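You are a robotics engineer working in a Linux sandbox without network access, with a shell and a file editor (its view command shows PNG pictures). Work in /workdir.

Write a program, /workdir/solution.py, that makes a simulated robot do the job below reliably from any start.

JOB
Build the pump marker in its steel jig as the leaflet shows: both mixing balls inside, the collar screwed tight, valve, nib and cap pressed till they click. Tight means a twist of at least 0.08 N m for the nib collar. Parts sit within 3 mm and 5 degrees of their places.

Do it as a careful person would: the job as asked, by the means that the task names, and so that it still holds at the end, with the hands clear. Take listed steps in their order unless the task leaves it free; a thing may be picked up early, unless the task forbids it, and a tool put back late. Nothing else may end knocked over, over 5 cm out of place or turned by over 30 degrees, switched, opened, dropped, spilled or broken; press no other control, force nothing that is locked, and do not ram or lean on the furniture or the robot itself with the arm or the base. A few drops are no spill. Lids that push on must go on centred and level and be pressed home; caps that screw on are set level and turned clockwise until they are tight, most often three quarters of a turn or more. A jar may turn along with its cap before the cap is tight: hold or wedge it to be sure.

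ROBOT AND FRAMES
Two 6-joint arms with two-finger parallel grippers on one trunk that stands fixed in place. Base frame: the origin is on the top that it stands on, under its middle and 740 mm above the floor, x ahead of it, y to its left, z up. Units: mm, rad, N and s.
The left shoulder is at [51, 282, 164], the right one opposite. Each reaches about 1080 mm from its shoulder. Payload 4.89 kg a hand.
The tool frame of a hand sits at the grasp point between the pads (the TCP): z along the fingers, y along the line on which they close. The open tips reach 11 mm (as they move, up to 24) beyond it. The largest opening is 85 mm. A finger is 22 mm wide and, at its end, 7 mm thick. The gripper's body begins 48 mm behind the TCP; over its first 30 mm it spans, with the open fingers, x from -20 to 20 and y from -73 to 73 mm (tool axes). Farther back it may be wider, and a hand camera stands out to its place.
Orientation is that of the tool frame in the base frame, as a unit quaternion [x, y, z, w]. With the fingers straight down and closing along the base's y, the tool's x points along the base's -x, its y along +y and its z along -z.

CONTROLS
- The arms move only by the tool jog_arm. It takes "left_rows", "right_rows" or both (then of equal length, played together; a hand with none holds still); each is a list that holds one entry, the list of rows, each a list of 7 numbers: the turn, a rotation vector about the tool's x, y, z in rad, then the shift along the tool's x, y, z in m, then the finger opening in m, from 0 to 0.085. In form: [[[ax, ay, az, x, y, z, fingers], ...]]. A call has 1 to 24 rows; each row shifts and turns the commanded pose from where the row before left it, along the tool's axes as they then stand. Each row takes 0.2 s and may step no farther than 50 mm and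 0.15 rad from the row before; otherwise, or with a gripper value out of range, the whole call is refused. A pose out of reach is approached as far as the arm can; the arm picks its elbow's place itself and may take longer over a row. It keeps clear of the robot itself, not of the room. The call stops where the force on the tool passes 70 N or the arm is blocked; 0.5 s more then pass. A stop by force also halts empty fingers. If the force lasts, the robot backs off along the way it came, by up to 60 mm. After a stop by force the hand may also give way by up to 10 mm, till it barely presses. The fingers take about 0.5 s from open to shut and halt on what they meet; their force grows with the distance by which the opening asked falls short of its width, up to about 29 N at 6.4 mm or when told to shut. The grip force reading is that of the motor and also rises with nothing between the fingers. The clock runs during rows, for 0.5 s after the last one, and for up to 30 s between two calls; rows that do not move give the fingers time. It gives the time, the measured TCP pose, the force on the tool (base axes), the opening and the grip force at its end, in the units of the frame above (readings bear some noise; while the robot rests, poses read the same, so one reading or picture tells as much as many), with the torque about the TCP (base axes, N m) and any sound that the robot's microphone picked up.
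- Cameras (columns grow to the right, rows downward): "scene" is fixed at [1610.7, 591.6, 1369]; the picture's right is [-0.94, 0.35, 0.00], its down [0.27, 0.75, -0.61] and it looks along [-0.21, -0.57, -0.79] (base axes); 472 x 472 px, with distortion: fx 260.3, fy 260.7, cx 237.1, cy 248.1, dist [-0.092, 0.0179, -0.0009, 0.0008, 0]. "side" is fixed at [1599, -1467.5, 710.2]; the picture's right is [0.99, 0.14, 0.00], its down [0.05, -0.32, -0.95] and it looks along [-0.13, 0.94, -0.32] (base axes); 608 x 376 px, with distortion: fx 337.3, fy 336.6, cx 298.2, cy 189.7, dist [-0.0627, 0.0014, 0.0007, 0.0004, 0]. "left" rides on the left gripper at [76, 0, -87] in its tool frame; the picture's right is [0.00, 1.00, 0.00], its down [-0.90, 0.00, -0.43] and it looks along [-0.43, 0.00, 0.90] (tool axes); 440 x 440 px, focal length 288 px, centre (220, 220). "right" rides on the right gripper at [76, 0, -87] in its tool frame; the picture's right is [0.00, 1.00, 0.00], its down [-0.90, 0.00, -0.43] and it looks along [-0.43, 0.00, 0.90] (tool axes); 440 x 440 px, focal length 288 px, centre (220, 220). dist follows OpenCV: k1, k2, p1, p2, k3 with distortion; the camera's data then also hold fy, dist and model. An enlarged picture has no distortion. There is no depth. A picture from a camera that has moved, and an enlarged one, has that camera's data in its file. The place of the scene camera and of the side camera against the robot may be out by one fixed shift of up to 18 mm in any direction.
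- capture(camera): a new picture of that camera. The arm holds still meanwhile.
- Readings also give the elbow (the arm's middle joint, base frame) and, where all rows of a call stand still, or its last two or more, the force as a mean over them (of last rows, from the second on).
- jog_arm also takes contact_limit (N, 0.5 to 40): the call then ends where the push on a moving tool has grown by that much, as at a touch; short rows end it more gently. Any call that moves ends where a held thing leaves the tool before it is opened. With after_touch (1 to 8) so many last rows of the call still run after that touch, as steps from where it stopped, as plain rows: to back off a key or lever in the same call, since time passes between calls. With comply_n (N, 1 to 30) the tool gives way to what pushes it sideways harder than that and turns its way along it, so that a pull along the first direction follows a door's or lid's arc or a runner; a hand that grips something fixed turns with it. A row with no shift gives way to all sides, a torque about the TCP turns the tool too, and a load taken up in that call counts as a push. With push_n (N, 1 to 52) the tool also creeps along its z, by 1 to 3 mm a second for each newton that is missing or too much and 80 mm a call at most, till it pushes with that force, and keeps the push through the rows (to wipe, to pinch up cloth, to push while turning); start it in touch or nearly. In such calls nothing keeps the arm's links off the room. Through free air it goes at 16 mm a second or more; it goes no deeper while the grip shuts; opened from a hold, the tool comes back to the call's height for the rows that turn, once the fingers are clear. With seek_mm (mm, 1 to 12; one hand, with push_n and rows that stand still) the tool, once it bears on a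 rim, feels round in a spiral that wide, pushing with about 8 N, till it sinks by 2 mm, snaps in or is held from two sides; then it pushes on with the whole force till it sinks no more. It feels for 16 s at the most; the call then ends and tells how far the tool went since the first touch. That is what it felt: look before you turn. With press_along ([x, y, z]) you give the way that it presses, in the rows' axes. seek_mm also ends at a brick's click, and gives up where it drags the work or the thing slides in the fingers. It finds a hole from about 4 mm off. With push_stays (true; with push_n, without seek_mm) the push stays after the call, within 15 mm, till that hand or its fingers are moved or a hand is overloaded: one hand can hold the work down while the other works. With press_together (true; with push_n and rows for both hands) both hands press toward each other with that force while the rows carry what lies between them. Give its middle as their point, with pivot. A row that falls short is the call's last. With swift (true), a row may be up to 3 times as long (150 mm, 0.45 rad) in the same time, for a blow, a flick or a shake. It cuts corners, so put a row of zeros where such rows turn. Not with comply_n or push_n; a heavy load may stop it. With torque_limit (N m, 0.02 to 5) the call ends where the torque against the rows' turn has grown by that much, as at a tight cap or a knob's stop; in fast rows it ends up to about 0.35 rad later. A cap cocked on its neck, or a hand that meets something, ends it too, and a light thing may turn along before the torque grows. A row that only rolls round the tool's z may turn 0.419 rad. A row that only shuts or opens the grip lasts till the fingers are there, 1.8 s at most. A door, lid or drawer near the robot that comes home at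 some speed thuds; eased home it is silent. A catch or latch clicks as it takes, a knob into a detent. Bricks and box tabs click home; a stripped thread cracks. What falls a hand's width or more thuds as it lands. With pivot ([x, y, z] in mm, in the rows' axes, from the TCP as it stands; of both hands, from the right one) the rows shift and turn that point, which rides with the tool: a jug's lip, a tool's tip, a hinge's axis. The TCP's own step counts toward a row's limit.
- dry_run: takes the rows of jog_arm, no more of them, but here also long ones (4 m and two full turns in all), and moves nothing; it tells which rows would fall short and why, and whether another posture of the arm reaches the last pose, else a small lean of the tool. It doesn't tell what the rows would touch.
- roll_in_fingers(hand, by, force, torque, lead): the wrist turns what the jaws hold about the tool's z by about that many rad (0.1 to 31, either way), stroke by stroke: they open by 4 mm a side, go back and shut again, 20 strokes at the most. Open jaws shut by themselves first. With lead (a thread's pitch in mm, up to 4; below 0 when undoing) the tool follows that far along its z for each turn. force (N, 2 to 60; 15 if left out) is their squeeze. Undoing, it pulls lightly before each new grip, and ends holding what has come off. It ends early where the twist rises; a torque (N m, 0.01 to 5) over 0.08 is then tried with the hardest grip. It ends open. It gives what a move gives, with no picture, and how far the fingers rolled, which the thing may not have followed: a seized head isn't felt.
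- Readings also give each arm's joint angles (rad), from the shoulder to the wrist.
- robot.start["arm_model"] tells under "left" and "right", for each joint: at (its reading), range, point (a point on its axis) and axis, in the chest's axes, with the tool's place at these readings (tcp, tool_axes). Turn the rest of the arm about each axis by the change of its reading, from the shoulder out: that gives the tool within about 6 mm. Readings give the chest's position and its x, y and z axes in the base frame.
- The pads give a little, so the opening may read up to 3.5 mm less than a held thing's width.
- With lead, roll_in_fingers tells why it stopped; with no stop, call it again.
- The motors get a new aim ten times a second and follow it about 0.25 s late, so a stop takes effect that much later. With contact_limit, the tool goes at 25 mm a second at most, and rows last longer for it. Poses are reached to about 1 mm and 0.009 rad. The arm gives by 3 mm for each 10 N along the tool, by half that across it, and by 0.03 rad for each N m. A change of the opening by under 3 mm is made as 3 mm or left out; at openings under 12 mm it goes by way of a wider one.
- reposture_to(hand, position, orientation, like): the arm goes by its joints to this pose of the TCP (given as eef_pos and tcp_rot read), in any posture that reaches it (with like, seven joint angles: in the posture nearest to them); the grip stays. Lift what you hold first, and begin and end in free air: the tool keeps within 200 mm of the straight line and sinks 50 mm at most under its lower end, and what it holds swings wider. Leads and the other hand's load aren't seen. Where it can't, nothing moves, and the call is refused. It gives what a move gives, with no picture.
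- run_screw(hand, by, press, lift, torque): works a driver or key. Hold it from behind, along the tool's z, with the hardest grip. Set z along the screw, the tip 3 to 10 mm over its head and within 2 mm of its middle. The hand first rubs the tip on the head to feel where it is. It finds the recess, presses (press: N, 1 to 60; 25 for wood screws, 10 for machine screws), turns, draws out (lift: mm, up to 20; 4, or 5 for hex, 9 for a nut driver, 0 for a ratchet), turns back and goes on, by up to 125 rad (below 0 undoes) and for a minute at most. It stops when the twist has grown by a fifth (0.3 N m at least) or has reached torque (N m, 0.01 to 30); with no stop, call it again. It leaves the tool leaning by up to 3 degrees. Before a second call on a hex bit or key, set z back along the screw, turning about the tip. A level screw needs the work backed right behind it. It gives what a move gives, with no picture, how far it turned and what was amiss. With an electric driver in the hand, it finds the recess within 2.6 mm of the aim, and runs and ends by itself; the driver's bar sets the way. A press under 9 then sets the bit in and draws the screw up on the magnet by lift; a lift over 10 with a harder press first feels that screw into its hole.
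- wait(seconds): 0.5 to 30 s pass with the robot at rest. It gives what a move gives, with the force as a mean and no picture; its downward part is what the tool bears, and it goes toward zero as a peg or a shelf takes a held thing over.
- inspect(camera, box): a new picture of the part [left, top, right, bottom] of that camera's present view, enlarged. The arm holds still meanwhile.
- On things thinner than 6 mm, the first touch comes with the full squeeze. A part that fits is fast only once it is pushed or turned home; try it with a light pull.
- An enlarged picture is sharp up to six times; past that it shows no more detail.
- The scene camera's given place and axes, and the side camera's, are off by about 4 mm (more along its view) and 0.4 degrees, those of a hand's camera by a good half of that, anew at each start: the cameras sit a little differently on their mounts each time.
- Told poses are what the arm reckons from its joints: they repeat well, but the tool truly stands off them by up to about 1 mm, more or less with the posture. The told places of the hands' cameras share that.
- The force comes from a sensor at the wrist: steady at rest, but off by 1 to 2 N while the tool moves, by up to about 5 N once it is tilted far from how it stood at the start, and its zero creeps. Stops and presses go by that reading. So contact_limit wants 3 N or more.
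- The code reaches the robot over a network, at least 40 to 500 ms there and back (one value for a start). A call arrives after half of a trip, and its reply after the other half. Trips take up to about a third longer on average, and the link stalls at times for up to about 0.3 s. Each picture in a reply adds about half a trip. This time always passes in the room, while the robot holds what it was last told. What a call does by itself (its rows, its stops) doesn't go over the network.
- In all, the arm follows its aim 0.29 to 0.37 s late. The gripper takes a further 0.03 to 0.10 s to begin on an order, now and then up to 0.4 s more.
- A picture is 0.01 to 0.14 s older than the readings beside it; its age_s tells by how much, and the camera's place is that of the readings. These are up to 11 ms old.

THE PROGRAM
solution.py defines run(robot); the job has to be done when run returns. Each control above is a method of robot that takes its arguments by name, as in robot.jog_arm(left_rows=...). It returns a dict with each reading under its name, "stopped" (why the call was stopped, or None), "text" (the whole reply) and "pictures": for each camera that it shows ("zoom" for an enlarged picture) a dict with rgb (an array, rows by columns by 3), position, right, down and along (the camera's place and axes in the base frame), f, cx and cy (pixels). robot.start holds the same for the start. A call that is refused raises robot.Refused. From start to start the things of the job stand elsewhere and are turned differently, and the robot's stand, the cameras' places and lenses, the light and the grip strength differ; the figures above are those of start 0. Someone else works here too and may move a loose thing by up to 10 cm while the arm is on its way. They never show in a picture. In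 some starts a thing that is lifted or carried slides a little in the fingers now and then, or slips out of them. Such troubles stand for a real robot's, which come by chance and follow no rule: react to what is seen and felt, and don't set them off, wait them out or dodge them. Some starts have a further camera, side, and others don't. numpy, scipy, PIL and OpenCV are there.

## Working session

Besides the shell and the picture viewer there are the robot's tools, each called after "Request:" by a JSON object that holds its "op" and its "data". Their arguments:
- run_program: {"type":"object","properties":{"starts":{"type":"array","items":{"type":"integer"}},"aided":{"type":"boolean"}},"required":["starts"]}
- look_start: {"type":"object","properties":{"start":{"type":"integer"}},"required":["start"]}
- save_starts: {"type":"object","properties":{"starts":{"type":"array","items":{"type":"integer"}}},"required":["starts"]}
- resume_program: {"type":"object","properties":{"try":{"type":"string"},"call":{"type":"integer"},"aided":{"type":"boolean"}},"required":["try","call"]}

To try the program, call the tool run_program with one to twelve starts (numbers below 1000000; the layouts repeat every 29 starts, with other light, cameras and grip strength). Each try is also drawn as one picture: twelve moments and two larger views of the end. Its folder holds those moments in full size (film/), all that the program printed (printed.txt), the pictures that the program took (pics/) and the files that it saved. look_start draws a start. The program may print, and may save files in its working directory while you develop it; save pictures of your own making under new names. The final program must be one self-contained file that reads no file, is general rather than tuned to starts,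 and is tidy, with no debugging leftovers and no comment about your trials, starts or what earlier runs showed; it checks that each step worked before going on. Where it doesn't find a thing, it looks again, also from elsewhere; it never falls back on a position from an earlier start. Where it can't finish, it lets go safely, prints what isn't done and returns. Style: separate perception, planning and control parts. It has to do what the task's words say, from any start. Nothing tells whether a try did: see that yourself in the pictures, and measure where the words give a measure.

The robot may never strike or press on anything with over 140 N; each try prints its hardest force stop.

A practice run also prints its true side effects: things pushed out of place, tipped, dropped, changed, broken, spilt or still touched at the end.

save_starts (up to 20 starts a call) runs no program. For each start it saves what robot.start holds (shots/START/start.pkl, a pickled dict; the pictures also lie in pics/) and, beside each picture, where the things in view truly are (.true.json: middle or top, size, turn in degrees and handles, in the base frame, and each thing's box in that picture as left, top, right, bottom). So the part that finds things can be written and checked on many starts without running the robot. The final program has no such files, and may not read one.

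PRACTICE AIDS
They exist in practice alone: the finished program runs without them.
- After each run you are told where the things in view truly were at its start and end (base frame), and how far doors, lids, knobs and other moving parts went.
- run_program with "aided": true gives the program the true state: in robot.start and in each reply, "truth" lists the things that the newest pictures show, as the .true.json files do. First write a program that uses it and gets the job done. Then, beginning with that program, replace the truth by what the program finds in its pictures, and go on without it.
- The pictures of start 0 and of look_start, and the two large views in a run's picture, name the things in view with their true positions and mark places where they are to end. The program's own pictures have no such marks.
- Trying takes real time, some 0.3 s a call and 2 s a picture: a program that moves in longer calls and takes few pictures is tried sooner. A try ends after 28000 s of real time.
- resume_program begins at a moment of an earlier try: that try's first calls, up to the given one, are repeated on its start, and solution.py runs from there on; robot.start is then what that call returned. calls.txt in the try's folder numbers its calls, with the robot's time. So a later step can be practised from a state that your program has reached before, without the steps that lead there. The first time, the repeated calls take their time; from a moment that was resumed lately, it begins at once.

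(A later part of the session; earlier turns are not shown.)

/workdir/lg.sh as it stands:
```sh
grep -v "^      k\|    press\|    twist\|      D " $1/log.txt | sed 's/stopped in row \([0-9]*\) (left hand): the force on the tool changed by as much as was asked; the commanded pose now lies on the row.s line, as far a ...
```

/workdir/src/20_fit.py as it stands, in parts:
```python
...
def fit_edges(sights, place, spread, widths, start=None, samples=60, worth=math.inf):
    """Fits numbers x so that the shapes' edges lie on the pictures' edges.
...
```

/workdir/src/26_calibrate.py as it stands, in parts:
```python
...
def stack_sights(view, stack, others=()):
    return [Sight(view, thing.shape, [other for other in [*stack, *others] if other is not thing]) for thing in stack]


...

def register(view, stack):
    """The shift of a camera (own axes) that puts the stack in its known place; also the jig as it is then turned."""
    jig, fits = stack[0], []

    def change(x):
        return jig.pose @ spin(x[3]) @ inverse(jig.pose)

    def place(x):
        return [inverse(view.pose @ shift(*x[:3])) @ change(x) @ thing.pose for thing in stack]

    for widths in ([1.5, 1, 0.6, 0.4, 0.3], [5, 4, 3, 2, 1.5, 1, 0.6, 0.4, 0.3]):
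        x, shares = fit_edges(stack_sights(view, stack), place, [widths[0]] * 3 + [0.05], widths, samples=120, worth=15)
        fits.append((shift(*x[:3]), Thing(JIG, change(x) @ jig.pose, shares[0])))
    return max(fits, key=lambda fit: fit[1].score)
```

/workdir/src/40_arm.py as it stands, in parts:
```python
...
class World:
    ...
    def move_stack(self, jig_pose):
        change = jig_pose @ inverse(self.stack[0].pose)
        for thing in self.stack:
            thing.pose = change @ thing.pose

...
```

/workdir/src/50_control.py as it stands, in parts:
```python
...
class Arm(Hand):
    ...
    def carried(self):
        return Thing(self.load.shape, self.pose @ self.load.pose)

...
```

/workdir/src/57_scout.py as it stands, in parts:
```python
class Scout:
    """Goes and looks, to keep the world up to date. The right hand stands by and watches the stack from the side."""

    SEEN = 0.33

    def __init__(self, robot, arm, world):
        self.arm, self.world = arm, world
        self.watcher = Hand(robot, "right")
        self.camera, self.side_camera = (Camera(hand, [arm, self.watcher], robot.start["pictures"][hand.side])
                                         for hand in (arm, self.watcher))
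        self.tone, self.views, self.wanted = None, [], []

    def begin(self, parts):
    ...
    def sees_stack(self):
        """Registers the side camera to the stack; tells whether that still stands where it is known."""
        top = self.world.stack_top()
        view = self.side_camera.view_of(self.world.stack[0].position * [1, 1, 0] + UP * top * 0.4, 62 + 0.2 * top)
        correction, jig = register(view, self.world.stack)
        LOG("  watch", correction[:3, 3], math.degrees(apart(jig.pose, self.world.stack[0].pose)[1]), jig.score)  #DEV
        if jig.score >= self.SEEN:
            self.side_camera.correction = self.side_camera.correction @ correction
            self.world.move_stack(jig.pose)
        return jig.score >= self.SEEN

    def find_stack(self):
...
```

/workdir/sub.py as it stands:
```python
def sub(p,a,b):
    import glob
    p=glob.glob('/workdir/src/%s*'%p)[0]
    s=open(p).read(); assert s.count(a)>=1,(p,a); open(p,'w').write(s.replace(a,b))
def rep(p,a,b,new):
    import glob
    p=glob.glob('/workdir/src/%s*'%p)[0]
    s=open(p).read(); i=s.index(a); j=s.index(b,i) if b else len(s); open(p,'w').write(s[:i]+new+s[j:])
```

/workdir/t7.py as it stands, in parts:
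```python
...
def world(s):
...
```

View /workdir/v/a.png

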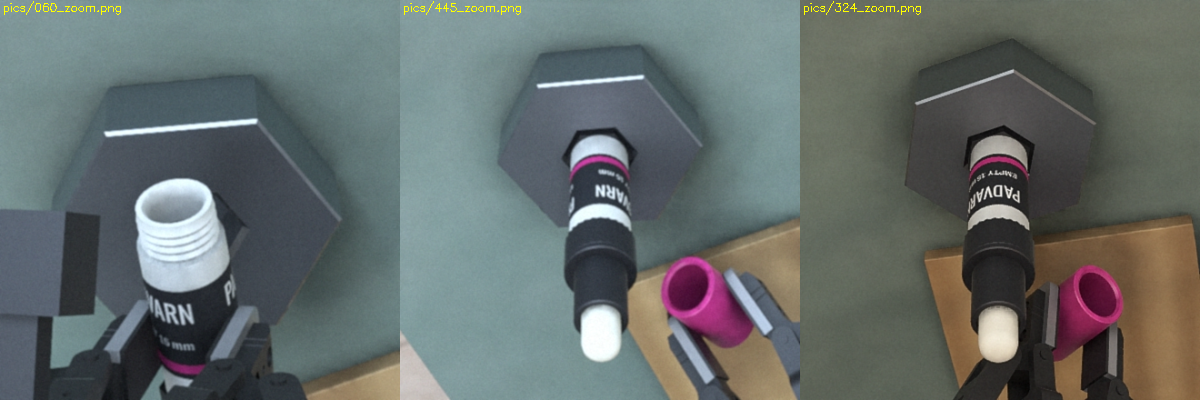

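```bash
cd /workdir && python3 - <<'E'
from sub import *
sub('57','''    SEEN = 0.33
''','''    SEEN, SEEN_FROM_AFAR = 0.33, 0.24
''')
sub('57','''        correction, jig = register(view, self.world.stack)
''','''        correction, jig = register(view, self.world.stack, [self.arm.carried()] if self.arm.load else [])
''')
sub('57','''        if jig.score >= self.SEEN:
            self.side_camera.correction = self.side_camera.correction @ correction
            self.world.move_stack(jig.pose)
        return jig.score >= self.SEEN
''','''        if jig.score < self.SEEN_FROM_AFAR:
            return False
        self.side_camera.correction = self.side_camera.correction @ correction
        self.world.move_stack(jig.pose)
        return True
''')
sub('26','def register(view, stack):','def register(view, stack, others):')
sub('26','''        x, shares = fit_edges(stack_sights(view, stack), place, [widths[0]] * 3 + [0.05], widths, samples=120, worth=15)
''','''        x, shares = fit_edges(stack_sights(view, stack, others), place, [widths[0]] * 3 + [0.05], widths,
                              samples=120, worth=15)
''')
E
cat src/20_fit.py | sed -n '1,200p'; for s in 327 331 332; do echo == $s; bash lg.sh runs/072_start$s 230 | grep -v "fit \|others" | grep -B9 -A5 "TROUBLE" | grep -v survey | head -70; done
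```

```text
# ======================================================================================================
# Perception
# ======================================================================================================

def hand_hides(pose, opening, eye, points):
    """Which of the points a hand hides from an eye. Its body is rounder than the boxes that hold it."""
    eye = carry(inverse(pose), eye)
    outwards = np.array([[-1.0], [1.0]])
    boxes = np.vstack([finger_boxes(opening) + 0.4 * outwards, np.array(BODY_BOXES + [WRIST_BOX]) - 3.0 * outwards])
    boxes = boxes[box_distance(eye, boxes[:, 0], boxes[:, 1]) > 11]
    rays = carry(inverse(pose), points) - eye + 1e-9
    hidden = np.zeros(len(points), bool)
    for low, high in boxes:
        first, second = (low - eye) / rays, (high - eye) / rays
        enter, leave = np.minimum(first, second).max(axis=1), np.maximum(first, second).min(axis=1)
        hidden |= (enter < leave) & (enter < 1) & (leave > 0)
    return hidden


def limbs_hide(centres, radii, eye, points):
    """Which of the points an arm, given as balls, hides from an eye."""
    rays, offsets = unit(points - eye), centres - eye
    along = offsets @ rays.T
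    beside = (offsets ** 2).sum(axis=1, keepdims=True) - along ** 2
    before = (along > 0) & (along < np.linalg.norm(points - eye, axis=1))
    return (before & (beside < (radii[:, None] + 10) ** 2)).any(axis=0)


class View:
    """One picture with the pose of its camera (x right, y down, z along the view).

    `hands` are the pose and the opening of each hand that may be in the picture, `limbs` the other arm, if that may.
    """

    def __init__(self, picture, correction=np.eye(4), hands=(), limbs=None):
        self.hands, self.limbs = hands, limbs
        self.rgb = np.ascontiguousarray(picture["rgb"][..., :3])
        axes = np.column_stack([picture["right"], picture["down"], picture["along"]])
        self.told = frame(Rotation.from_matrix(axes).as_matrix(), picture["position"])
        self.pose = self.told @ correction
        self.f = float(picture["f"])
        self.centre = np.array([picture["cx"], picture["cy"]], float) - 0.5
        self.size = np.array(self.rgb.shape[1::-1])
        self._tensors = {}

    @property
    def eye(self):
        return self.pose[:3, 3]

    def pixels(self, local):
        return self.centre + self.f * local[..., :2] / np.maximum(local[..., 2:], 1e-3)

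    def project(self, points):
        return self.pixels(carry(inverse(self.pose), points))

    def inside(self, pixels, margin=0):
        return np.all((pixels >= margin) & (pixels <= self.size - 1 - margin), axis=-1)

    def shows(self, point):
        return bool(self.inside(self.project(point), 8) and not self.behind_hands(point[None])[0])

    def reduced(self, factor):
        """The same view with pixels about `factor` times as large."""
        small = copy.copy(self)
        small.size = np.round(self.size / factor).astype(int)
        small.rgb = cv2.resize(self.rgb.astype(np.float32), tuple(map(int, small.size)), interpolation=cv2.INTER_AREA)
        small.f = self.f * small.size[0] / self.size[0]
        small.centre = (self.centre + 0.5) * small.size / self.size - 0.5
        return small

    def on_level(self, pixels, z):
        """Where the rays of these pixels meet the level plane at height z."""
        pixels = np.asarray(pixels, float)
        rays = np.concatenate([(pixels - self.centre) / self.f, np.ones_like(pixels[..., :1])], axis=-1)
        rays = rays @ self.pose[:3, :3].T
        return self.eye + rays * (z - self.eye[2]) / np.minimum(rays[..., 2:], -1e-3)

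    def behind_hands(self, points):
        """Which points (base frame) a hand hides."""
        hidden = limbs_hide(*self.limbs, self.eye, points) if self.limbs else np.zeros(len(points), bool)
        for pose, opening in self.hands:
            hidden |= hand_hides(pose, opening, self.eye, points)
        return hidden

    def tensor(self, blur):
        """Colour gradient tensor (xx, xy, yy) per pixel, in units of the picture's own grain."""
        if blur not in self._tensors:
            smooth = cv2.GaussianBlur(np.log(self.rgb.astype(np.float32) + 25), (0, 0), blur)
            gx, gy = cv2.Sobel(smooth, cv2.CV_32F, 1, 0) / 8, cv2.Sobel(smooth, cv2.CV_32F, 0, 1) / 8
            tensor = np.dstack([(gx * gx).sum(axis=2), (gx * gy).sum(axis=2), (gy * gy).sum(axis=2)])
            grain = float(np.median(tensor[..., 0] + tensor[..., 2]))
            self._tensors[blur] = tensor / (6 * grain + (0.02 / blur) ** 2)
        return self._tensors[blur]

    def edges_across(self, pixels, normals, reach, blur):
        """Edges along each normal: their offsets in pixels and their strengths (0 to 1, 0 where there is none)."""
        step = max(1.0, 0.8 * blur)
        offsets = np.arange(-math.ceil(reach / step) - 1, math.ceil(reach / step) + 2) * step
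        grid = (pixels[:, None] + normals[:, None] * offsets[None, :, None]).astype(np.float32)
        tensor = cv2.remap(self.tensor(blur), grid[..., 0], grid[..., 1], cv2.INTER_LINEAR)
        nx, ny = normals[:, :1], normals[:, 1:]
        across = np.maximum(tensor[..., 0] * nx * nx + 2 * tensor[..., 1] * nx * ny + tensor[..., 2] * ny * ny, 0)
        along = np.maximum(tensor[..., 0] + tensor[..., 2] - across, 0)
        slope = np.sqrt(across)
        before, here, after = slope[:, :-2], slope[:, 1:-1], slope[:, 2:]
        peak = (here > before) & (here >= after)
        fraction = np.where(peak, 0.5 * (after - before) / np.maximum(2 * here - before - after, 1e-9), 0)
        square = across[:, 1:-1]
        return offsets[1:-1] + fraction * step, peak * square / (square + 1 + 8 * along[:, 1:-1])


@dataclass
class Sight:
    """A shape as one view shows it, behind the hands and the other things that may cover it."""
    view: View
    shape: Shape
    others: tuple = ()
    seen: float = 0.0       # the length of the edges that were in sight when last asked

    STEPS = np.cumsum(np.minimum(0.8 * 1.15 ** np.arange(45), 4.0))

    def hidden(self, points):
        """Which points (base frame) the camera can't see."""
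        covered = self.view.behind_hands(points)
        rays = unit(self.view.eye - points)
        for thing in self.others:
            offsets = thing.position - points
            near = np.linalg.norm(np.cross(offsets, rays), axis=1) < thing.shape.reach
            if near.any():
                marched = points[near, None] + rays[near, None] * self.STEPS[:, None]
                covered[near] |= thing.distance(marched).min(axis=1) < -0.3
        return covered

    def outline(self, local_pose, gap):
        """The shape's edge points in sight, with their pixels and normals in the picture."""
        eye = inverse(local_pose)[:3, 3]
        points, tangents = self.shape.edges(eye, gap)
        local = carry(local_pose, points)
        pixels = self.view.pixels(local)
        run = self.view.pixels(carry(local_pose, points + 0.01 * tangents)) - pixels
        keep = self.view.inside(pixels, 3) & (np.linalg.norm(run, axis=1) > 0.003 * self.view.f / local[:, 2])
        keep &= ~self.hidden(carry(self.view.pose, local))
        self.seen = gap * keep.sum()
        return points[keep], pixels[keep], unit(run[keep][:, ::-1] * [1, -1])


def fit_edges(sights, place, spread, widths, start=None, samples=60, worth=math.inf):
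    """Fits numbers x so that the shapes' edges lie on the pictures' edges.

    place(x) gives each sight's shape in its camera's frame, `spread` is how far each number is expected to
    lie from zero, and `widths` are the search widths in mm, coarse to fine. The points of one sight err together,
    so they count as `worth` points at most. Returns x and, for each sight, the share of its edge points that
    found an edge.
    """
    spread = np.asarray(spread, float)
    x = np.zeros(len(spread)) if start is None else np.array(start, float)
    deltas = np.diag(np.minimum(spread, 1.0) * 1e-3)
    shares = [0.0] * len(sights)
    for width in widths:
        poses, moved = place(x), [place(x + delta) for delta in deltas]
        blocks = []
        for i, sight in enumerate(sights):
            scale = sight.view.f / max(poses[i][2, 3], 30.0)
            points, pixels, normals = sight.outline(poses[i], 2 * math.pi * sight.shape.reach / samples)
            if len(points) < 4:
                shares[i] = 0.0
                continue
            sigma = max(width * scale, 0.8)
            blur = 1.0 if sigma < 6 else 2.0
            offsets, strengths = sight.view.edges_across(pixels, normals, 3 * sigma, blur)
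            slopes = np.column_stack([((sight.view.pixels(carry(other[i], points)) - pixels) * normals).sum(axis=1)
                                      for other in moved]) / np.diag(deltas)
            blocks.append((i, offsets / sigma, strengths, slopes / sigma))
        step = np.zeros(len(x))
        for _ in range(5):
            matrix, pull = np.diag(1 / spread ** 2), -(x + step) / spread ** 2
            for i, offsets, strengths, slopes in blocks:
                misses = offsets - (slopes @ step)[:, None]
                votes = strengths * np.exp(-0.5 * misses ** 2)
                total = votes.sum(axis=1)
                weight = min(1.0, worth / len(total)) / (total + 0.15)
                matrix = matrix + slopes.T @ (slopes * (total * weight)[:, None])
                pull = pull + slopes.T @ ((votes * misses).sum(axis=1) * weight)
                shares[i] = float(votes.max(axis=1).mean())
            step += np.linalg.solve(matrix, pull)
        x = x + step
    return x, shares
== 327
   line [0.42, 0.04] 110.81 [0.26, -0.07] 
   down False [0.32, 0.18, 103.88] [1.3, 0.6, -0.5] 
    ! None ['heard: thud'] [489.12, -88.02, 130.16] [1.0, 0.6, -0.6] 29.7
   glints [1.5499999523162842, 1.8899999856948853] [4.65, 4.0]
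  ball heard: thud 2
STEP valve pressed in 269.2 328
 close valve 3 [533.1, 392.7, 11.21] -> [533.24, 392.51, 10.99] [0.0, 0.0, 1.0] 0.63 0.35
  take valve [536.75, 390.53, 41.78] [-0.43, 0.25, -0.87] [-0.75, 0.43, 0.5] 14.9 32.9 False
      w027
TROUBLE there is no free way for the arm 
 close valve 3 [533.17, 392.87, 11.2] -> [533.42, 392.36, 10.98] [0.0, -0.0, 1.0] 0.61 0.36
  take valve [535.83, 383.54, 30.9] [-0.07, 0.25, -0.97] [-0.25, 0.93, 0.26] 24.2 42.2 False
   track [-0.26, -0.17, 0.0] 0.76 0.61
   track [0.0, -0.01, 0.0] 0.73 0.61
--
STEP nib pressed in 594.1 716
 close nib 3 [353.04, 175.36, 13.28] -> [351.89, 175.52, 11.59] [-0.88, 0.32, -0.35] 0.72 0.12
  take nib [350.14, 170.99, 31.72] [-0.09, 0.27, -0.96] [0.97, -0.21, -0.15] 16 23.0 False
   track [0.07, -0.26, 0.0] 0.8 0.72
   track [0.21, 0.12, 0.0] 0.75 0.72
   track [-0.1, 0.18, 0.0] 0.7 0.72
  lift [[350.0, 171.0, 57.0], [369.0, 194.0, 57.0]]
  lay [449.03, 299.62, 27.97] [0.5, 0.0, -0.87]
    ! stopped in row 9 (left hand): the held thing left the tool; the commanded pose is now the measured one [] [448.13, 299.48, 65.85] [-0.2, 1.5, 0.4] 0.0
TROUBLE the nib slipped out of the fingers 
 close nib 3 [453.86, 358.2, 10.79] -> [454.39, 358.61, 8.12] [1.0, 0.01, -0.0] 0.75 0.24
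  take nib [448.23, 358.55, 28.17] [0.26, 0.0, -0.97] [-0.97, -0.01, -0.26] 16 34 False
   track [0.25, -0.19, 0.0] 0.79 0.75
   track [0.2, 0.01, 0.0] 0.82 0.75
== 331
  ball heard: thud 1
STEP second ball in the barrel 184.2 236
 close ball 3 [301.84, 59.51, 6.0] -> [302.67, 62.27, 6.12] [0.0, -0.0, 1.0] 0.59 0.59
  take ball [305.67, 62.27, 27.0] [-0.0, 0.0, -1.0] [1.0, 0.0, -0.0] 12.0 30.0 False
   track [-0.2, 0.1, 0.0] 0.74 0.59
   track [0.22, 0.33, 0.0] 0.86 0.59
    ! touch [] [306.48, 62.83, 29.86] [0.4, 0.3, 0.0] 30.5
   track [-0.39, -0.2, 0.0] 0.93 0.59
   width 9.2 12.0
TROUBLE the fingers missed the ball 
    lag 2.0 0.01 [0.3, 0.1, -0.1]
 close ball 3 [301.49, 59.83, 6.0] -> [302.52, 62.62, 6.01] [-0.0, -0.0, 1.0] 0.57 0.57
  take ball [309.45, 66.62, 27.0] [0.0, 0.0, -1.0] [0.87, 0.5, 0.0] 12.0 19.0 False
   track [0.0, -0.17, 0.0] 0.71 0.57
   track [0.07, 0.38, 0.0] 0.8 0.57
    ! touch [] [309.66, 66.67, 31.74] [0.7, 0.8, 0.0] 19.2
TROUBLE the hand met something on its way to the ball 
 close ball 3 [302.5, 59.59, 6.0] -> [302.73, 62.58, 6.21] [-0.0, 0.0, 1.0] 0.53 0.53
  take ball [306.73, 62.58, 28.78] [-0.5, -0.0, -0.87] [-0.87, 0.0, 0.5] 12.0 30.0 False
   track [0.17, -0.04, 0.0] 0.57 0.53
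   track [0.26, -0.02, 0.0] 0.59 0.53
== 332
STEP barrel in the jig 43.0 89
 close barrel 3 [328.65, 116.34, 14.82] -> [328.44, 116.4, 14.04] [-0.67, 0.74, -0.01] 0.67 0.67
  take barrel [330.59, 121.61, 33.51] [-0.0, -0.37, -0.93] [-0.69, 0.67, -0.26] 28.3 46.3 False
   track [0.05, 0.37, 0.0] 0.51 0.67
   track [-0.03, 0.06, 0.0] 0.41 0.67
   track [0.09, -0.02, 0.0] 0.43 0.67
  lift [[331.0, 122.0, 94.0], [487.0, -71.0, 94.0]]
  watch [-0.46, 0.7, 1.65] 0.33 0.5
   line [1.2, 0.8] 70.63 [-1.3, -3.11] 
TROUBLE the barrel sits badly in the fingers 
  lay [433.33, 311.67, 35.13] [0.33, -0.04, -0.94]
    ! touch [] [433.48, 311.24, 34.78] [0.1, 0.2, 0.4] 26.8
  watch [-0.16, 0.85, 1.65] 0.49 0.61
 close barrel 3 [438.25, 308.03, 14.1] -> [438.08, 308.11, 14.22] [-0.71, -0.71, -0.01] 0.68 0.68
  take barrel [432.43, 302.47, 28.71] [0.36, 0.36, -0.86] [-0.61, -0.61, -0.51] 28.3 46.3 False
--
STEP cap pressed on 654.5 811
 close cap 3 [365.37, 222.14, 16.33] -> [365.29, 222.92, 14.96] [-0.23, -0.97, 0.0] 0.67 0.1
  take cap [364.38, 219.08, 34.94] [0.06, 0.25, -0.97] [-0.22, -0.94, -0.26] 30.8 48.8 False
   track [-0.11, -0.18, 0.0] 0.67 0.67
   track [-0.2, -0.54, 0.0] 0.66 0.67
   track [-0.03, 0.0, 0.0] 0.64 0.67
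  lift [[365.0, 219.0, 60.0], [440.0, 31.0, 60.0]]
  watch [0.04, -0.24, -1.02] 0.06 0.56
    ! stopped in row 12 (left hand): the held thing left the tool; the commanded pose is now the measured one ['heard: thud'] [440.7, 31.89, 230.11] [-0.2, 0.9, -1.0] 0.0
TROUBLE the cap slipped out of the fingers 
  watch [-0.26, 0.61, 0.12] 0.66 0.54
 close cap 3 [389.74, -64.59, 15.44] -> [389.92, -64.85, 15.48] [0.77, 0.64, 0.01] 0.68 0.1
  take cap [389.84, -64.91, 33.77] [0.0, 0.0, -1.0] [0.77, 0.64, 0.01] 30.8 48.8 False
   track [0.08, -0.37, 0.0] 0.64 0.68
```

```bash
cd /workdir && cat src/00_base.py src/10_shapes.py
```

```text
"""Builds the pump marker in its steel jig.

The left hand does the work; its camera finds every part by fitting a model of the part's edges to
enlarged pictures. Lengths are in mm, angles in rad; a pose is a 4 x 4 matrix in the base frame.

The file has six parts: geometry, models of the things, perception, planning, control, and the job itself.
"""
import collections
import contextlib
import copy
import functools
import itertools
import math
from dataclasses import dataclass, replace

import cv2
import numpy as np
from scipy import ndimage
from scipy.spatial.transform import Rotation


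# ======================================================================================================
# Geometry
# ======================================================================================================

UP = np.array([0.0, 0.0, 1.0])


def unit(v):
    v = np.asarray(v, float)
    return v / np.maximum(np.linalg.norm(v, axis=-1, keepdims=True), 1e-12)


def turn(vector):
    return cv2.Rodrigues(np.asarray(vector, float))[0]


def turn_vector(rotation):
    return Rotation.from_matrix(rotation[:3, :3]).as_rotvec()


def frame(rotation=np.eye(3), position=(0.0, 0.0, 0.0)):
    pose = np.eye(4)
    pose[:3, :3], pose[:3, 3] = rotation, position
    return pose


def shift(x=0.0, y=0.0, z=0.0):
    return frame(position=(x, y, z))


def spin(angle):
    return frame(turn(UP * angle))


def inverse(pose):
    return np.linalg.inv(pose)


def carry(pose, points):
    return np.asarray(points, float) @ pose[:3, :3].T + pose[:3, 3]


def heading(angle):
    return np.array([math.cos(angle), math.sin(angle), 0.0])


def bearing(vector):
    return math.atan2(vector[1], vector[0])


def angle_between(a, b):
    return math.acos(float(np.clip(unit(a) @ unit(b), -1, 1)))


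def wrap(angle, period=2 * math.pi):
    return (angle + period / 2) % period - period / 2


def tipped(tilt, towards):
    """The rotation that tips the z axis by `tilt` towards the given compass angle."""
    return turn(UP * towards) @ turn([0, tilt, 0])


def aligning(a, b):
    """The smallest rotation that takes direction a to direction b."""
    axis = np.cross(a, b)
    return turn(unit(axis) * angle_between(a, b)) if np.linalg.norm(axis) > 1e-9 else np.eye(3)


def nudged(pose, twist):
    """The pose moved in its own axes by twist = (x, y, z, turn about x, y, z)."""
    return pose @ frame(turn(twist[3:6]), twist[:3])


def between(a, b, share):
    """The pose that lies this share of the straight way from a to b."""
    return frame(a[:3, :3] @ turn(share * turn_vector(inverse(a) @ b)), a[:3, 3] + share * (b[:3, 3] - a[:3, 3]))


def apart(a, b):
    """The distance and the angle between two poses."""
    return float(np.linalg.norm(a[:3, 3] - b[:3, 3])), float(np.linalg.norm(turn_vector(inverse(a) @ b)))


def raised(pose, height):
    return shift(z=height) @ pose


def downward(position, yaw=0.0):
    """The pose of the tool with its fingers straight down."""
    return frame(turn(UP * yaw) @ np.diag([-1.0, 1.0, -1.0]), position)


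def box_distance(points, low, high):
    """Signed distance of points from a box that is aligned with the axes."""
    beyond = np.maximum(np.asarray(low) - points, points - np.asarray(high))
    return np.linalg.norm(np.maximum(beyond, 0), axis=-1) + np.minimum(beyond.max(axis=-1), 0)


def segment_distance(points, a, b):
    share = np.clip((points - a) @ (b - a) / ((b - a) @ (b - a)), 0, 1)
    return np.linalg.norm(points - a - np.outer(share, b - a), axis=-1)


def box_points(low, high, gap):
    axes = [np.linspace(a, b, 2 + int((b - a) / gap)) for a, b in zip(low, high)]
    grid = np.stack(np.meshgrid(*axes, indexing="ij"), axis=-1)
    shell = np.ones(grid.shape[:3], bool)
    shell[1:-1, 1:-1, 1:-1] = False
    return grid[shell]


# ======================================================================================================
# Models of the things
# ======================================================================================================

class Lathe:
    """A round or six-sided solid about z. Its profile (r, z) runs outwards, up, and back inwards.

    Each point of the profile makes a rim, save the `plain` ones; `smooth` ones show only against the background.
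    """

    CELL = 0.1
    RIM = 3.0

    def __init__(self, profile, six_sided=False, plain=(), smooth=()):
        self.profile = np.array(profile, float)
        self.six_sided, self.smooth = six_sided, smooth
        self.rims = [point for i, point in enumerate(self.profile) if point[0] > 0 and i not in plain + smooth]
        self.low = self.profile[:, 1].min() - self.RIM
        size = (self.profile.max(axis=0) + self.RIM - [0, self.low]) / self.CELL
        solid = np.zeros((int(size[1]) + 1, int(size[0]) + 1), np.uint8)
        cv2.fillPoly(solid, [np.round((self.profile - [0, self.low]) / self.CELL).astype(np.int32)], 1)
        self.depth = (ndimage.distance_transform_edt(solid) * self.CELL).astype(np.float32)

    def radius_of(self, points):
        x, y = np.abs(points[..., 0]), np.abs(points[..., 1])
        return np.maximum(x, 0.5 * x + 0.8660254 * y) if self.six_sided else np.hypot(x, y)

    def contains(self, points):
        rows = np.clip((points[..., 2] - self.low) / self.CELL + 0.5, 0, self.depth.shape[0] - 1).astype(int)
        columns = np.minimum(self.radius_of(points) / self.CELL + 0.5, self.depth.shape[1] - 1).astype(int)
        return self.depth[rows, columns] > 2.5 * self.CELL

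    def corners(self, r, z, count=24):
        if self.six_sided:
            count, r = 6, r / 0.8660254
        angles = (np.arange(count) + 0.5) * 2 * math.pi / count
        return np.c_[r * np.cos(angles), r * np.sin(angles), np.full(count, z)]

    def ring(self, r, z, gap):
        """Points and tangents round the solid at one point of its profile."""
        if self.six_sided:
            ends = self.corners(r, z)
            return join(line_samples(a, b, gap) for a, b in zip(ends, np.roll(ends, -1, axis=0)))
        points = self.corners(r, z, max(8, int(2 * math.pi * r / gap)))
        return points, np.c_[-points[:, 1], points[:, 0], np.zeros(len(points))] / r

    def flanks(self, eye, gap):
        """Points and tangents of the other edges: a hexagon's corners, or where a round wall turns away."""
        lines = []
        for i in self.smooth:
            points, tangents = self.ring(*self.profile[i], gap)
            out, up = ((eye - points) * unit(points * [1, 1, 0])).sum(axis=1), eye[2] - points[:, 2]
            (r0, z0), (r1, z1) = np.diff(self.profile[i - 1:i + 2], axis=0)
            turning = (z0 * out - r0 * up) * (z1 * out - r1 * up) < 0
            lines.append((points[turning], tangents[turning]))
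        for (r0, z0), (r1, z1) in zip(self.profile[:-1], self.profile[1:]):
            if math.hypot(r1 - r0, z1 - z0) < 0.7 * gap or z0 == z1 or max(r0, r1) <= 0:
                continue
            if self.six_sided:
                lines += [line_samples(a, b, gap) for a, b in zip(self.corners(r0, z0), self.corners(r1, z1))]
            elif z1 > z0:
                cosine = (r0 + (r1 - r0) * (eye[2] - z0) / (z1 - z0)) / max(math.hypot(eye[0], eye[1]), 1e-6)
                for side in (-1, 1) if abs(cosine) < 1 else ():
                    out = heading(bearing(eye) + side * math.acos(cosine))
                    lines.append(line_samples(out * r0 + UP * z0, out * r1 + UP * z1, gap))
        return lines


def line_samples(a, b, gap):
    count = max(1, int(np.linalg.norm(b - a) / gap))
    return a + np.outer((np.arange(count) + 0.5) / count, b - a), np.tile(unit(b - a), (count, 1))


def join(pieces):
    return tuple(np.concatenate(column) for column in zip(*pieces))


class Shape:
    """A thing made of lathes. Its frame is at its middle, with z up as it sits in the finished marker.

    `bands` give its outside coarsely, from the foot upwards, as (from z, to z, radius, paint). `holds` are the
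    walls that the fingers may take, as (from z, to z, radius). `rests` are the tilts in degrees at which it can
    lie or stand by itself, `leans` those at which it may be propped against something.
    """

    def __init__(self, name, lathes, bands, holds=(), rests=(0,), leans=()):
        self.name, self.bands, self.holds = name, bands, holds
        self.rests, self.leans = list(np.radians(rests)), list(np.radians(leans))
        self.length = max(lathe.profile[:, 1].max() for lathe in lathes)
        self.radius = max(lathe.profile[:, 0].max() / (0.8660254 if lathe.six_sided else 1) for lathe in lathes)
        self.reach = math.hypot(self.length / 2, self.radius)
        self.lathes = lathes
        self.six_sided = any(lathe.six_sided for lathe in lathes)
        self.foot = UP * self.length / 2
        self.warp = np.eye(3)
        self._rims = {}
        steps = np.cumsum(np.minimum(0.4 * 1.15 ** np.arange(120), 2.0))
        self._steps = steps[steps < 2 * self.reach].astype(np.float32)
        self.band_corners = [(np.vstack([lathes[0 if i == 0 else -1].corners(radius, z, 16) for z in (low, high)])
                              - self.foot, paint) for i, (low, high, radius, paint) in enumerate(bands)]
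        self.coarse_skin = self.skin(6.0)[0]

    def squeezed(self, across, width):
        """The shape as the fingers hold it if it is soft: narrowed to this width along the direction `across`."""
        other = copy.copy(self)
        other.warp = np.eye(3) - (1 - width / (2 * self.radius)) * np.outer(across, across)
        return other

    def contains(self, points):
        return np.any([lathe.contains(points + self.foot) for lathe in self.lathes], axis=0)

    def distance(self, points):
        """Signed distance of points from the bands."""
        z = points[..., 2] + self.length / 2
        nearest = np.inf
        for i, (low, high, radius, _) in enumerate(self.bands):
            out = self.lathes[0 if i == 0 else -1].radius_of(points) - radius
            up = np.maximum(low - z, z - high)
            nearest = np.minimum(nearest, np.hypot(np.maximum(out, 0), np.maximum(up, 0))
                                 + np.minimum(np.maximum(out, up), 0))
        return nearest

    def skin(self, gap=4.0):
        """Points on the outside of the bands, with the index of each point's band."""
        return join((ring, np.full(len(ring), i))
                    for i, (low, high, radius, _) in enumerate(self.bands)
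                    for z in np.linspace(low, high, 2 + int((high - low) / gap))
                    for ring in [self.lathes[0 if i == 0 else -1].ring(radius, z, gap)[0] - self.foot])

    def hides(self, points, eye):
        """Which of the points the thing itself hides from the eye (both in the thing's frame)."""
        rays = points[:, None] + unit(eye - points)[:, None] * self._steps[None, :, None]
        return self.contains(rays).any(axis=1)

    def edges(self, eye, gap):
        """Points and tangents of the edges that the eye sees, about `gap` apart."""
        gap, eye = 1.25 ** round(math.log(gap, 1.25)), np.linalg.solve(self.warp, eye)
        if gap not in self._rims:
            self._rims[gap] = join(lathe.ring(r, z, gap) for lathe in self.lathes for r, z in lathe.rims)
        points, tangents = join([self._rims[gap]] + [line for lathe in self.lathes
                                                     for line in lathe.flanks(eye + self.foot, gap)])
        points = points - self.foot
        seen = ~self.hides(points, eye)
        return points[seen] @ self.warp, tangents[seen] @ self.warp


class Sphere(Shape):
    def __init__(self, name, radius):
        angles = np.linspace(0, math.pi, 25)
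        super().__init__(name, [Lathe(np.c_[radius * np.sin(angles), radius * (1 - np.cos(angles))])],
                         [(0, 2 * radius, radius, "steel")], holds=[(radius - 0.3, radius + 0.3, radius)])
        self.reach = radius
        self.band_corners = [(self.skin(3.0)[0], "steel")]

    def distance(self, points):
        return np.linalg.norm(points, axis=-1) - self.radius

    def skin(self, gap=4.0):
        points = unit(box_points([-self.radius] * 3, [self.radius] * 3, gap)) * self.radius
        return np.vstack([points, -UP * self.radius]), np.zeros(len(points) + 1, int)

    def edges(self, eye, gap):
        points, tangents = self.lathes[0].ring(self.radius, 0.0, gap)
        facing = aligning(UP, unit(eye))
        return points @ facing.T, tangents @ facing.T


class Outline:
    """A flat thing that is known by the border of one face."""

    def __init__(self, name, corners):
        self.name = name
        self.corners = np.array(corners, float)
        self.reach = float(np.linalg.norm(self.corners, axis=1).max())

    def edges(self, eye, gap):
        return join(line_samples(a, b, gap) for a, b in zip(self.corners, np.roll(self.corners, -1, axis=0)))


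JIG = Shape("jig", [Lathe([(0, 0), (45, 0), (45, 29), (44, 30), (16.85, 30), (14.85, 28), (14.85, 6), (0, 6)],
                          six_sided=True)], [(0, 30, 45, "steel")])
BARREL = Shape("barrel", [
    Lathe([(0, 0), (13.4, 0), (14.45, 1), (14.45, 25.6), (0, 25.6)], six_sided=True, plain=(1,)),
    Lathe([(0, 25), (14.15, 25), (14.15, 25.6), (14.15, 39.8), (14.15, 42), (14.15, 45.6), (14.15, 76.1), (14.15, 85),
           (12.2, 85), (12.2, 99), (10.1, 99), (9.4, 98), (9.4, 25.3), (0, 25.3)], plain=(1, 8, 11, 12))],
    [(0, 25.6, 14.45, "black"), (25.6, 39.8, 14.15, "white"), (39.8, 47, 14.15, "pink"), (47, 76.1, 14.15, "black"),
     (76.1, 85, 14.15, "white"), (85, 99, 12.5, "white")], holds=[(26.5, 85, 14.15)], rests=(0, 90), leans=(65,))
BALL = Sphere("ball", 6.0)
VALVE = Shape("valve", [Lathe([(0, 0), (7.9, 0), (9.05, 1.4), (9.05, 12.2), (12.1, 12.2), (12.1, 14.3), (7.45, 14.3),
                               (7.45, 22.4), (6.1, 22.4), (6.1, 16.5), (2, 16.5), (2, 21), (0, 21)], plain=(2, 9, 10))],
              [(0, 12.2, 9.05, "blue"), (12.2, 14.3, 12.1, "blue"), (14.3, 22.4, 7.45, "blue")],
              holds=[(1.4, 12.2, 9.05), (12.2, 14.3, 12.1), (14.3, 22.4, 7.45)], rests=(0, 74, 118, 180))
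COLLAR = Shape("collar", [Lathe([(13.7, 0), (15.5, 0), (15.85, 0.5), (15.85, 16.7), (15.85, 19.2), (11.35, 19.2),
                                 (11.35, 45), (9.2, 45), (8.3, 44), (8.3, 16.5), (13, 16.5), (13, 1), (13.7, 0)],
                                plain=(2, 8, 9, 10, 11, 12))],
               [(0, 19.2, 15.85, "black"), (19.2, 45, 11.35, "black")],
               holds=[(0.5, 19.2, 15.85), (19.2, 45, 11.35)], rests=(0, 100, 180))
NIB = Shape("nib", [Lathe([(0, 0), (7, 0), (8, 0.9), (8, 27.2), (7.3, 29.7), (5.3, 31.4), (2.4, 32), (0, 32)],
                          smooth=(3, 4, 5, 6))],
            [(0, 28, 8, "white"), (28, 32, 7.3, "white")], holds=[(1, 27, 8)], rests=(0, 90))
CAP = Shape("cap", [Lathe([(13, 0), (15.4, 0), (15.4, 47.2), (14.6, 48), (0, 48), (0, 46), (11.6, 46), (11.6, 1.4),
                           (13, 0)], plain=(6, 8))], [(0, 48, 15.4, "pink")], holds=[(0, 47, 15.4)], rests=(0, 90, 180))

BOARD_TOP = 8.0
BOARD = Outline("board", [(x, y, BOARD_TOP) for x, y in ((-75, -100), (75, -100), (75, 100), (-75, 100))])
RING = Shape("ring", [Lathe([(0, 0), (5, 0), (5, 7), (0, 7)])], [(0, 7, 5, "black")])
RING_PLACES = [(44.0, -65.0, BOARD_TOP + 3.5), (44.0, -22.5, BOARD_TOP + 3.5)]
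LEAFLET_LEAN = 0.5
LEAFLET_HEIGHT, LEAFLET_DEPTH = 265.0, 193.0
LEAFLET = Outline("leaflet", [(-z * math.tan(LEAFLET_LEAN), y, z) for y, z in
                              ((-210, 0), (210, 0), (210, LEAFLET_HEIGHT), (-210, LEAFLET_HEIGHT))])


# The hand, in the tool's frame.
CAMERA_MOUNT = frame(turn([0, -0.445, 0]) @ turn(UP * math.pi / 2), (75.7, 0.0, -87.0))
PAD_HALF_WIDTH, PAD_LENGTH = 11.0, 37.5


def tip_depth(opening):
    """How far the fingertips reach beyond the TCP."""
    return 24 - 57.15 + math.sqrt(57.15 ** 2 - (opening / 2 - 6.2) ** 2)


def finger_boxes(opening):
    tip, half = tip_depth(opening), opening / 2
    one = [((-PAD_HALF_WIDTH, half, tip - PAD_LENGTH), (PAD_HALF_WIDTH, half + 7, tip)),
           ((-7.5, half + 7, tip - PAD_LENGTH), (7.5, half + 14, tip - 7)),
           ((-15, half, tip - 50), (15, half + 21, tip - PAD_LENGTH)),
           ((-18, max(half - 8, min(half, 9)), -48), (18, min(half + 43, 75), tip - 45))]
    return one + [((low[0], -high[1], low[2]), (high[0], -low[1], high[2])) for low, high in one]


BODY_BOXES = [((-20, -73, -103), (20, 73, -48)), ((-38, -38, -160), (38, 38, -100)),
              ((-56, -22, -125), (-30, 22, -84)), ((60, -15, -120), (100, 15, -84)), ((37, -6, -130), (75, 6, -105))]
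WRIST_BOX = ((-55, -55, -300), (55, 55, -150))
OTHER_HAND = Outline("right hand", [(0, 0, -300), (100, 75, 0)])


@dataclass(eq=False)
class Thing:
    shape: object
    pose: np.ndarray
    score: float = 0.0

    @property
    def position(self):
        return self.pose[:3, 3]

    @property
    def axis(self):
        return self.pose[:3, 2]

    @property
    def foot(self):
        return carry(self.pose, -self.shape.foot)

    @property
    def top(self):
        return carry(self.pose, self.shape.foot)

    def distance(self, points):
        """Signed distance of points (base frame) from the thing."""
        local = carry(inverse(self.pose), points)
        if self.shape is BOARD:
            return box_distance(local, BOARD.corners[0] - 30 * UP, BOARD.corners[2])
        if self.shape is OTHER_HAND:
            return np.min([box_distance(local, *box) for box in finger_boxes(85) + BODY_BOXES + [WRIST_BOX]], axis=0)
        if self.shape is LEAFLET:
            face = local @ [math.cos(LEAFLET_LEAN), 0, math.sin(LEAFLET_LEAN)]
            back = (local + [LEAFLET_DEPTH, 0, 0]) @ [-0.985, 0, 0.175]
            tent = np.maximum.reduce([face, back, local[..., 2] - LEAFLET_HEIGHT])
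            walls = np.maximum(tent, np.minimum(-tent - 8, local[..., 2] - 2))
            return box_distance(np.stack([walls, local[..., 1]], axis=-1), (-np.inf, -211), (0, 211))
        return self.shape.distance(local)
```

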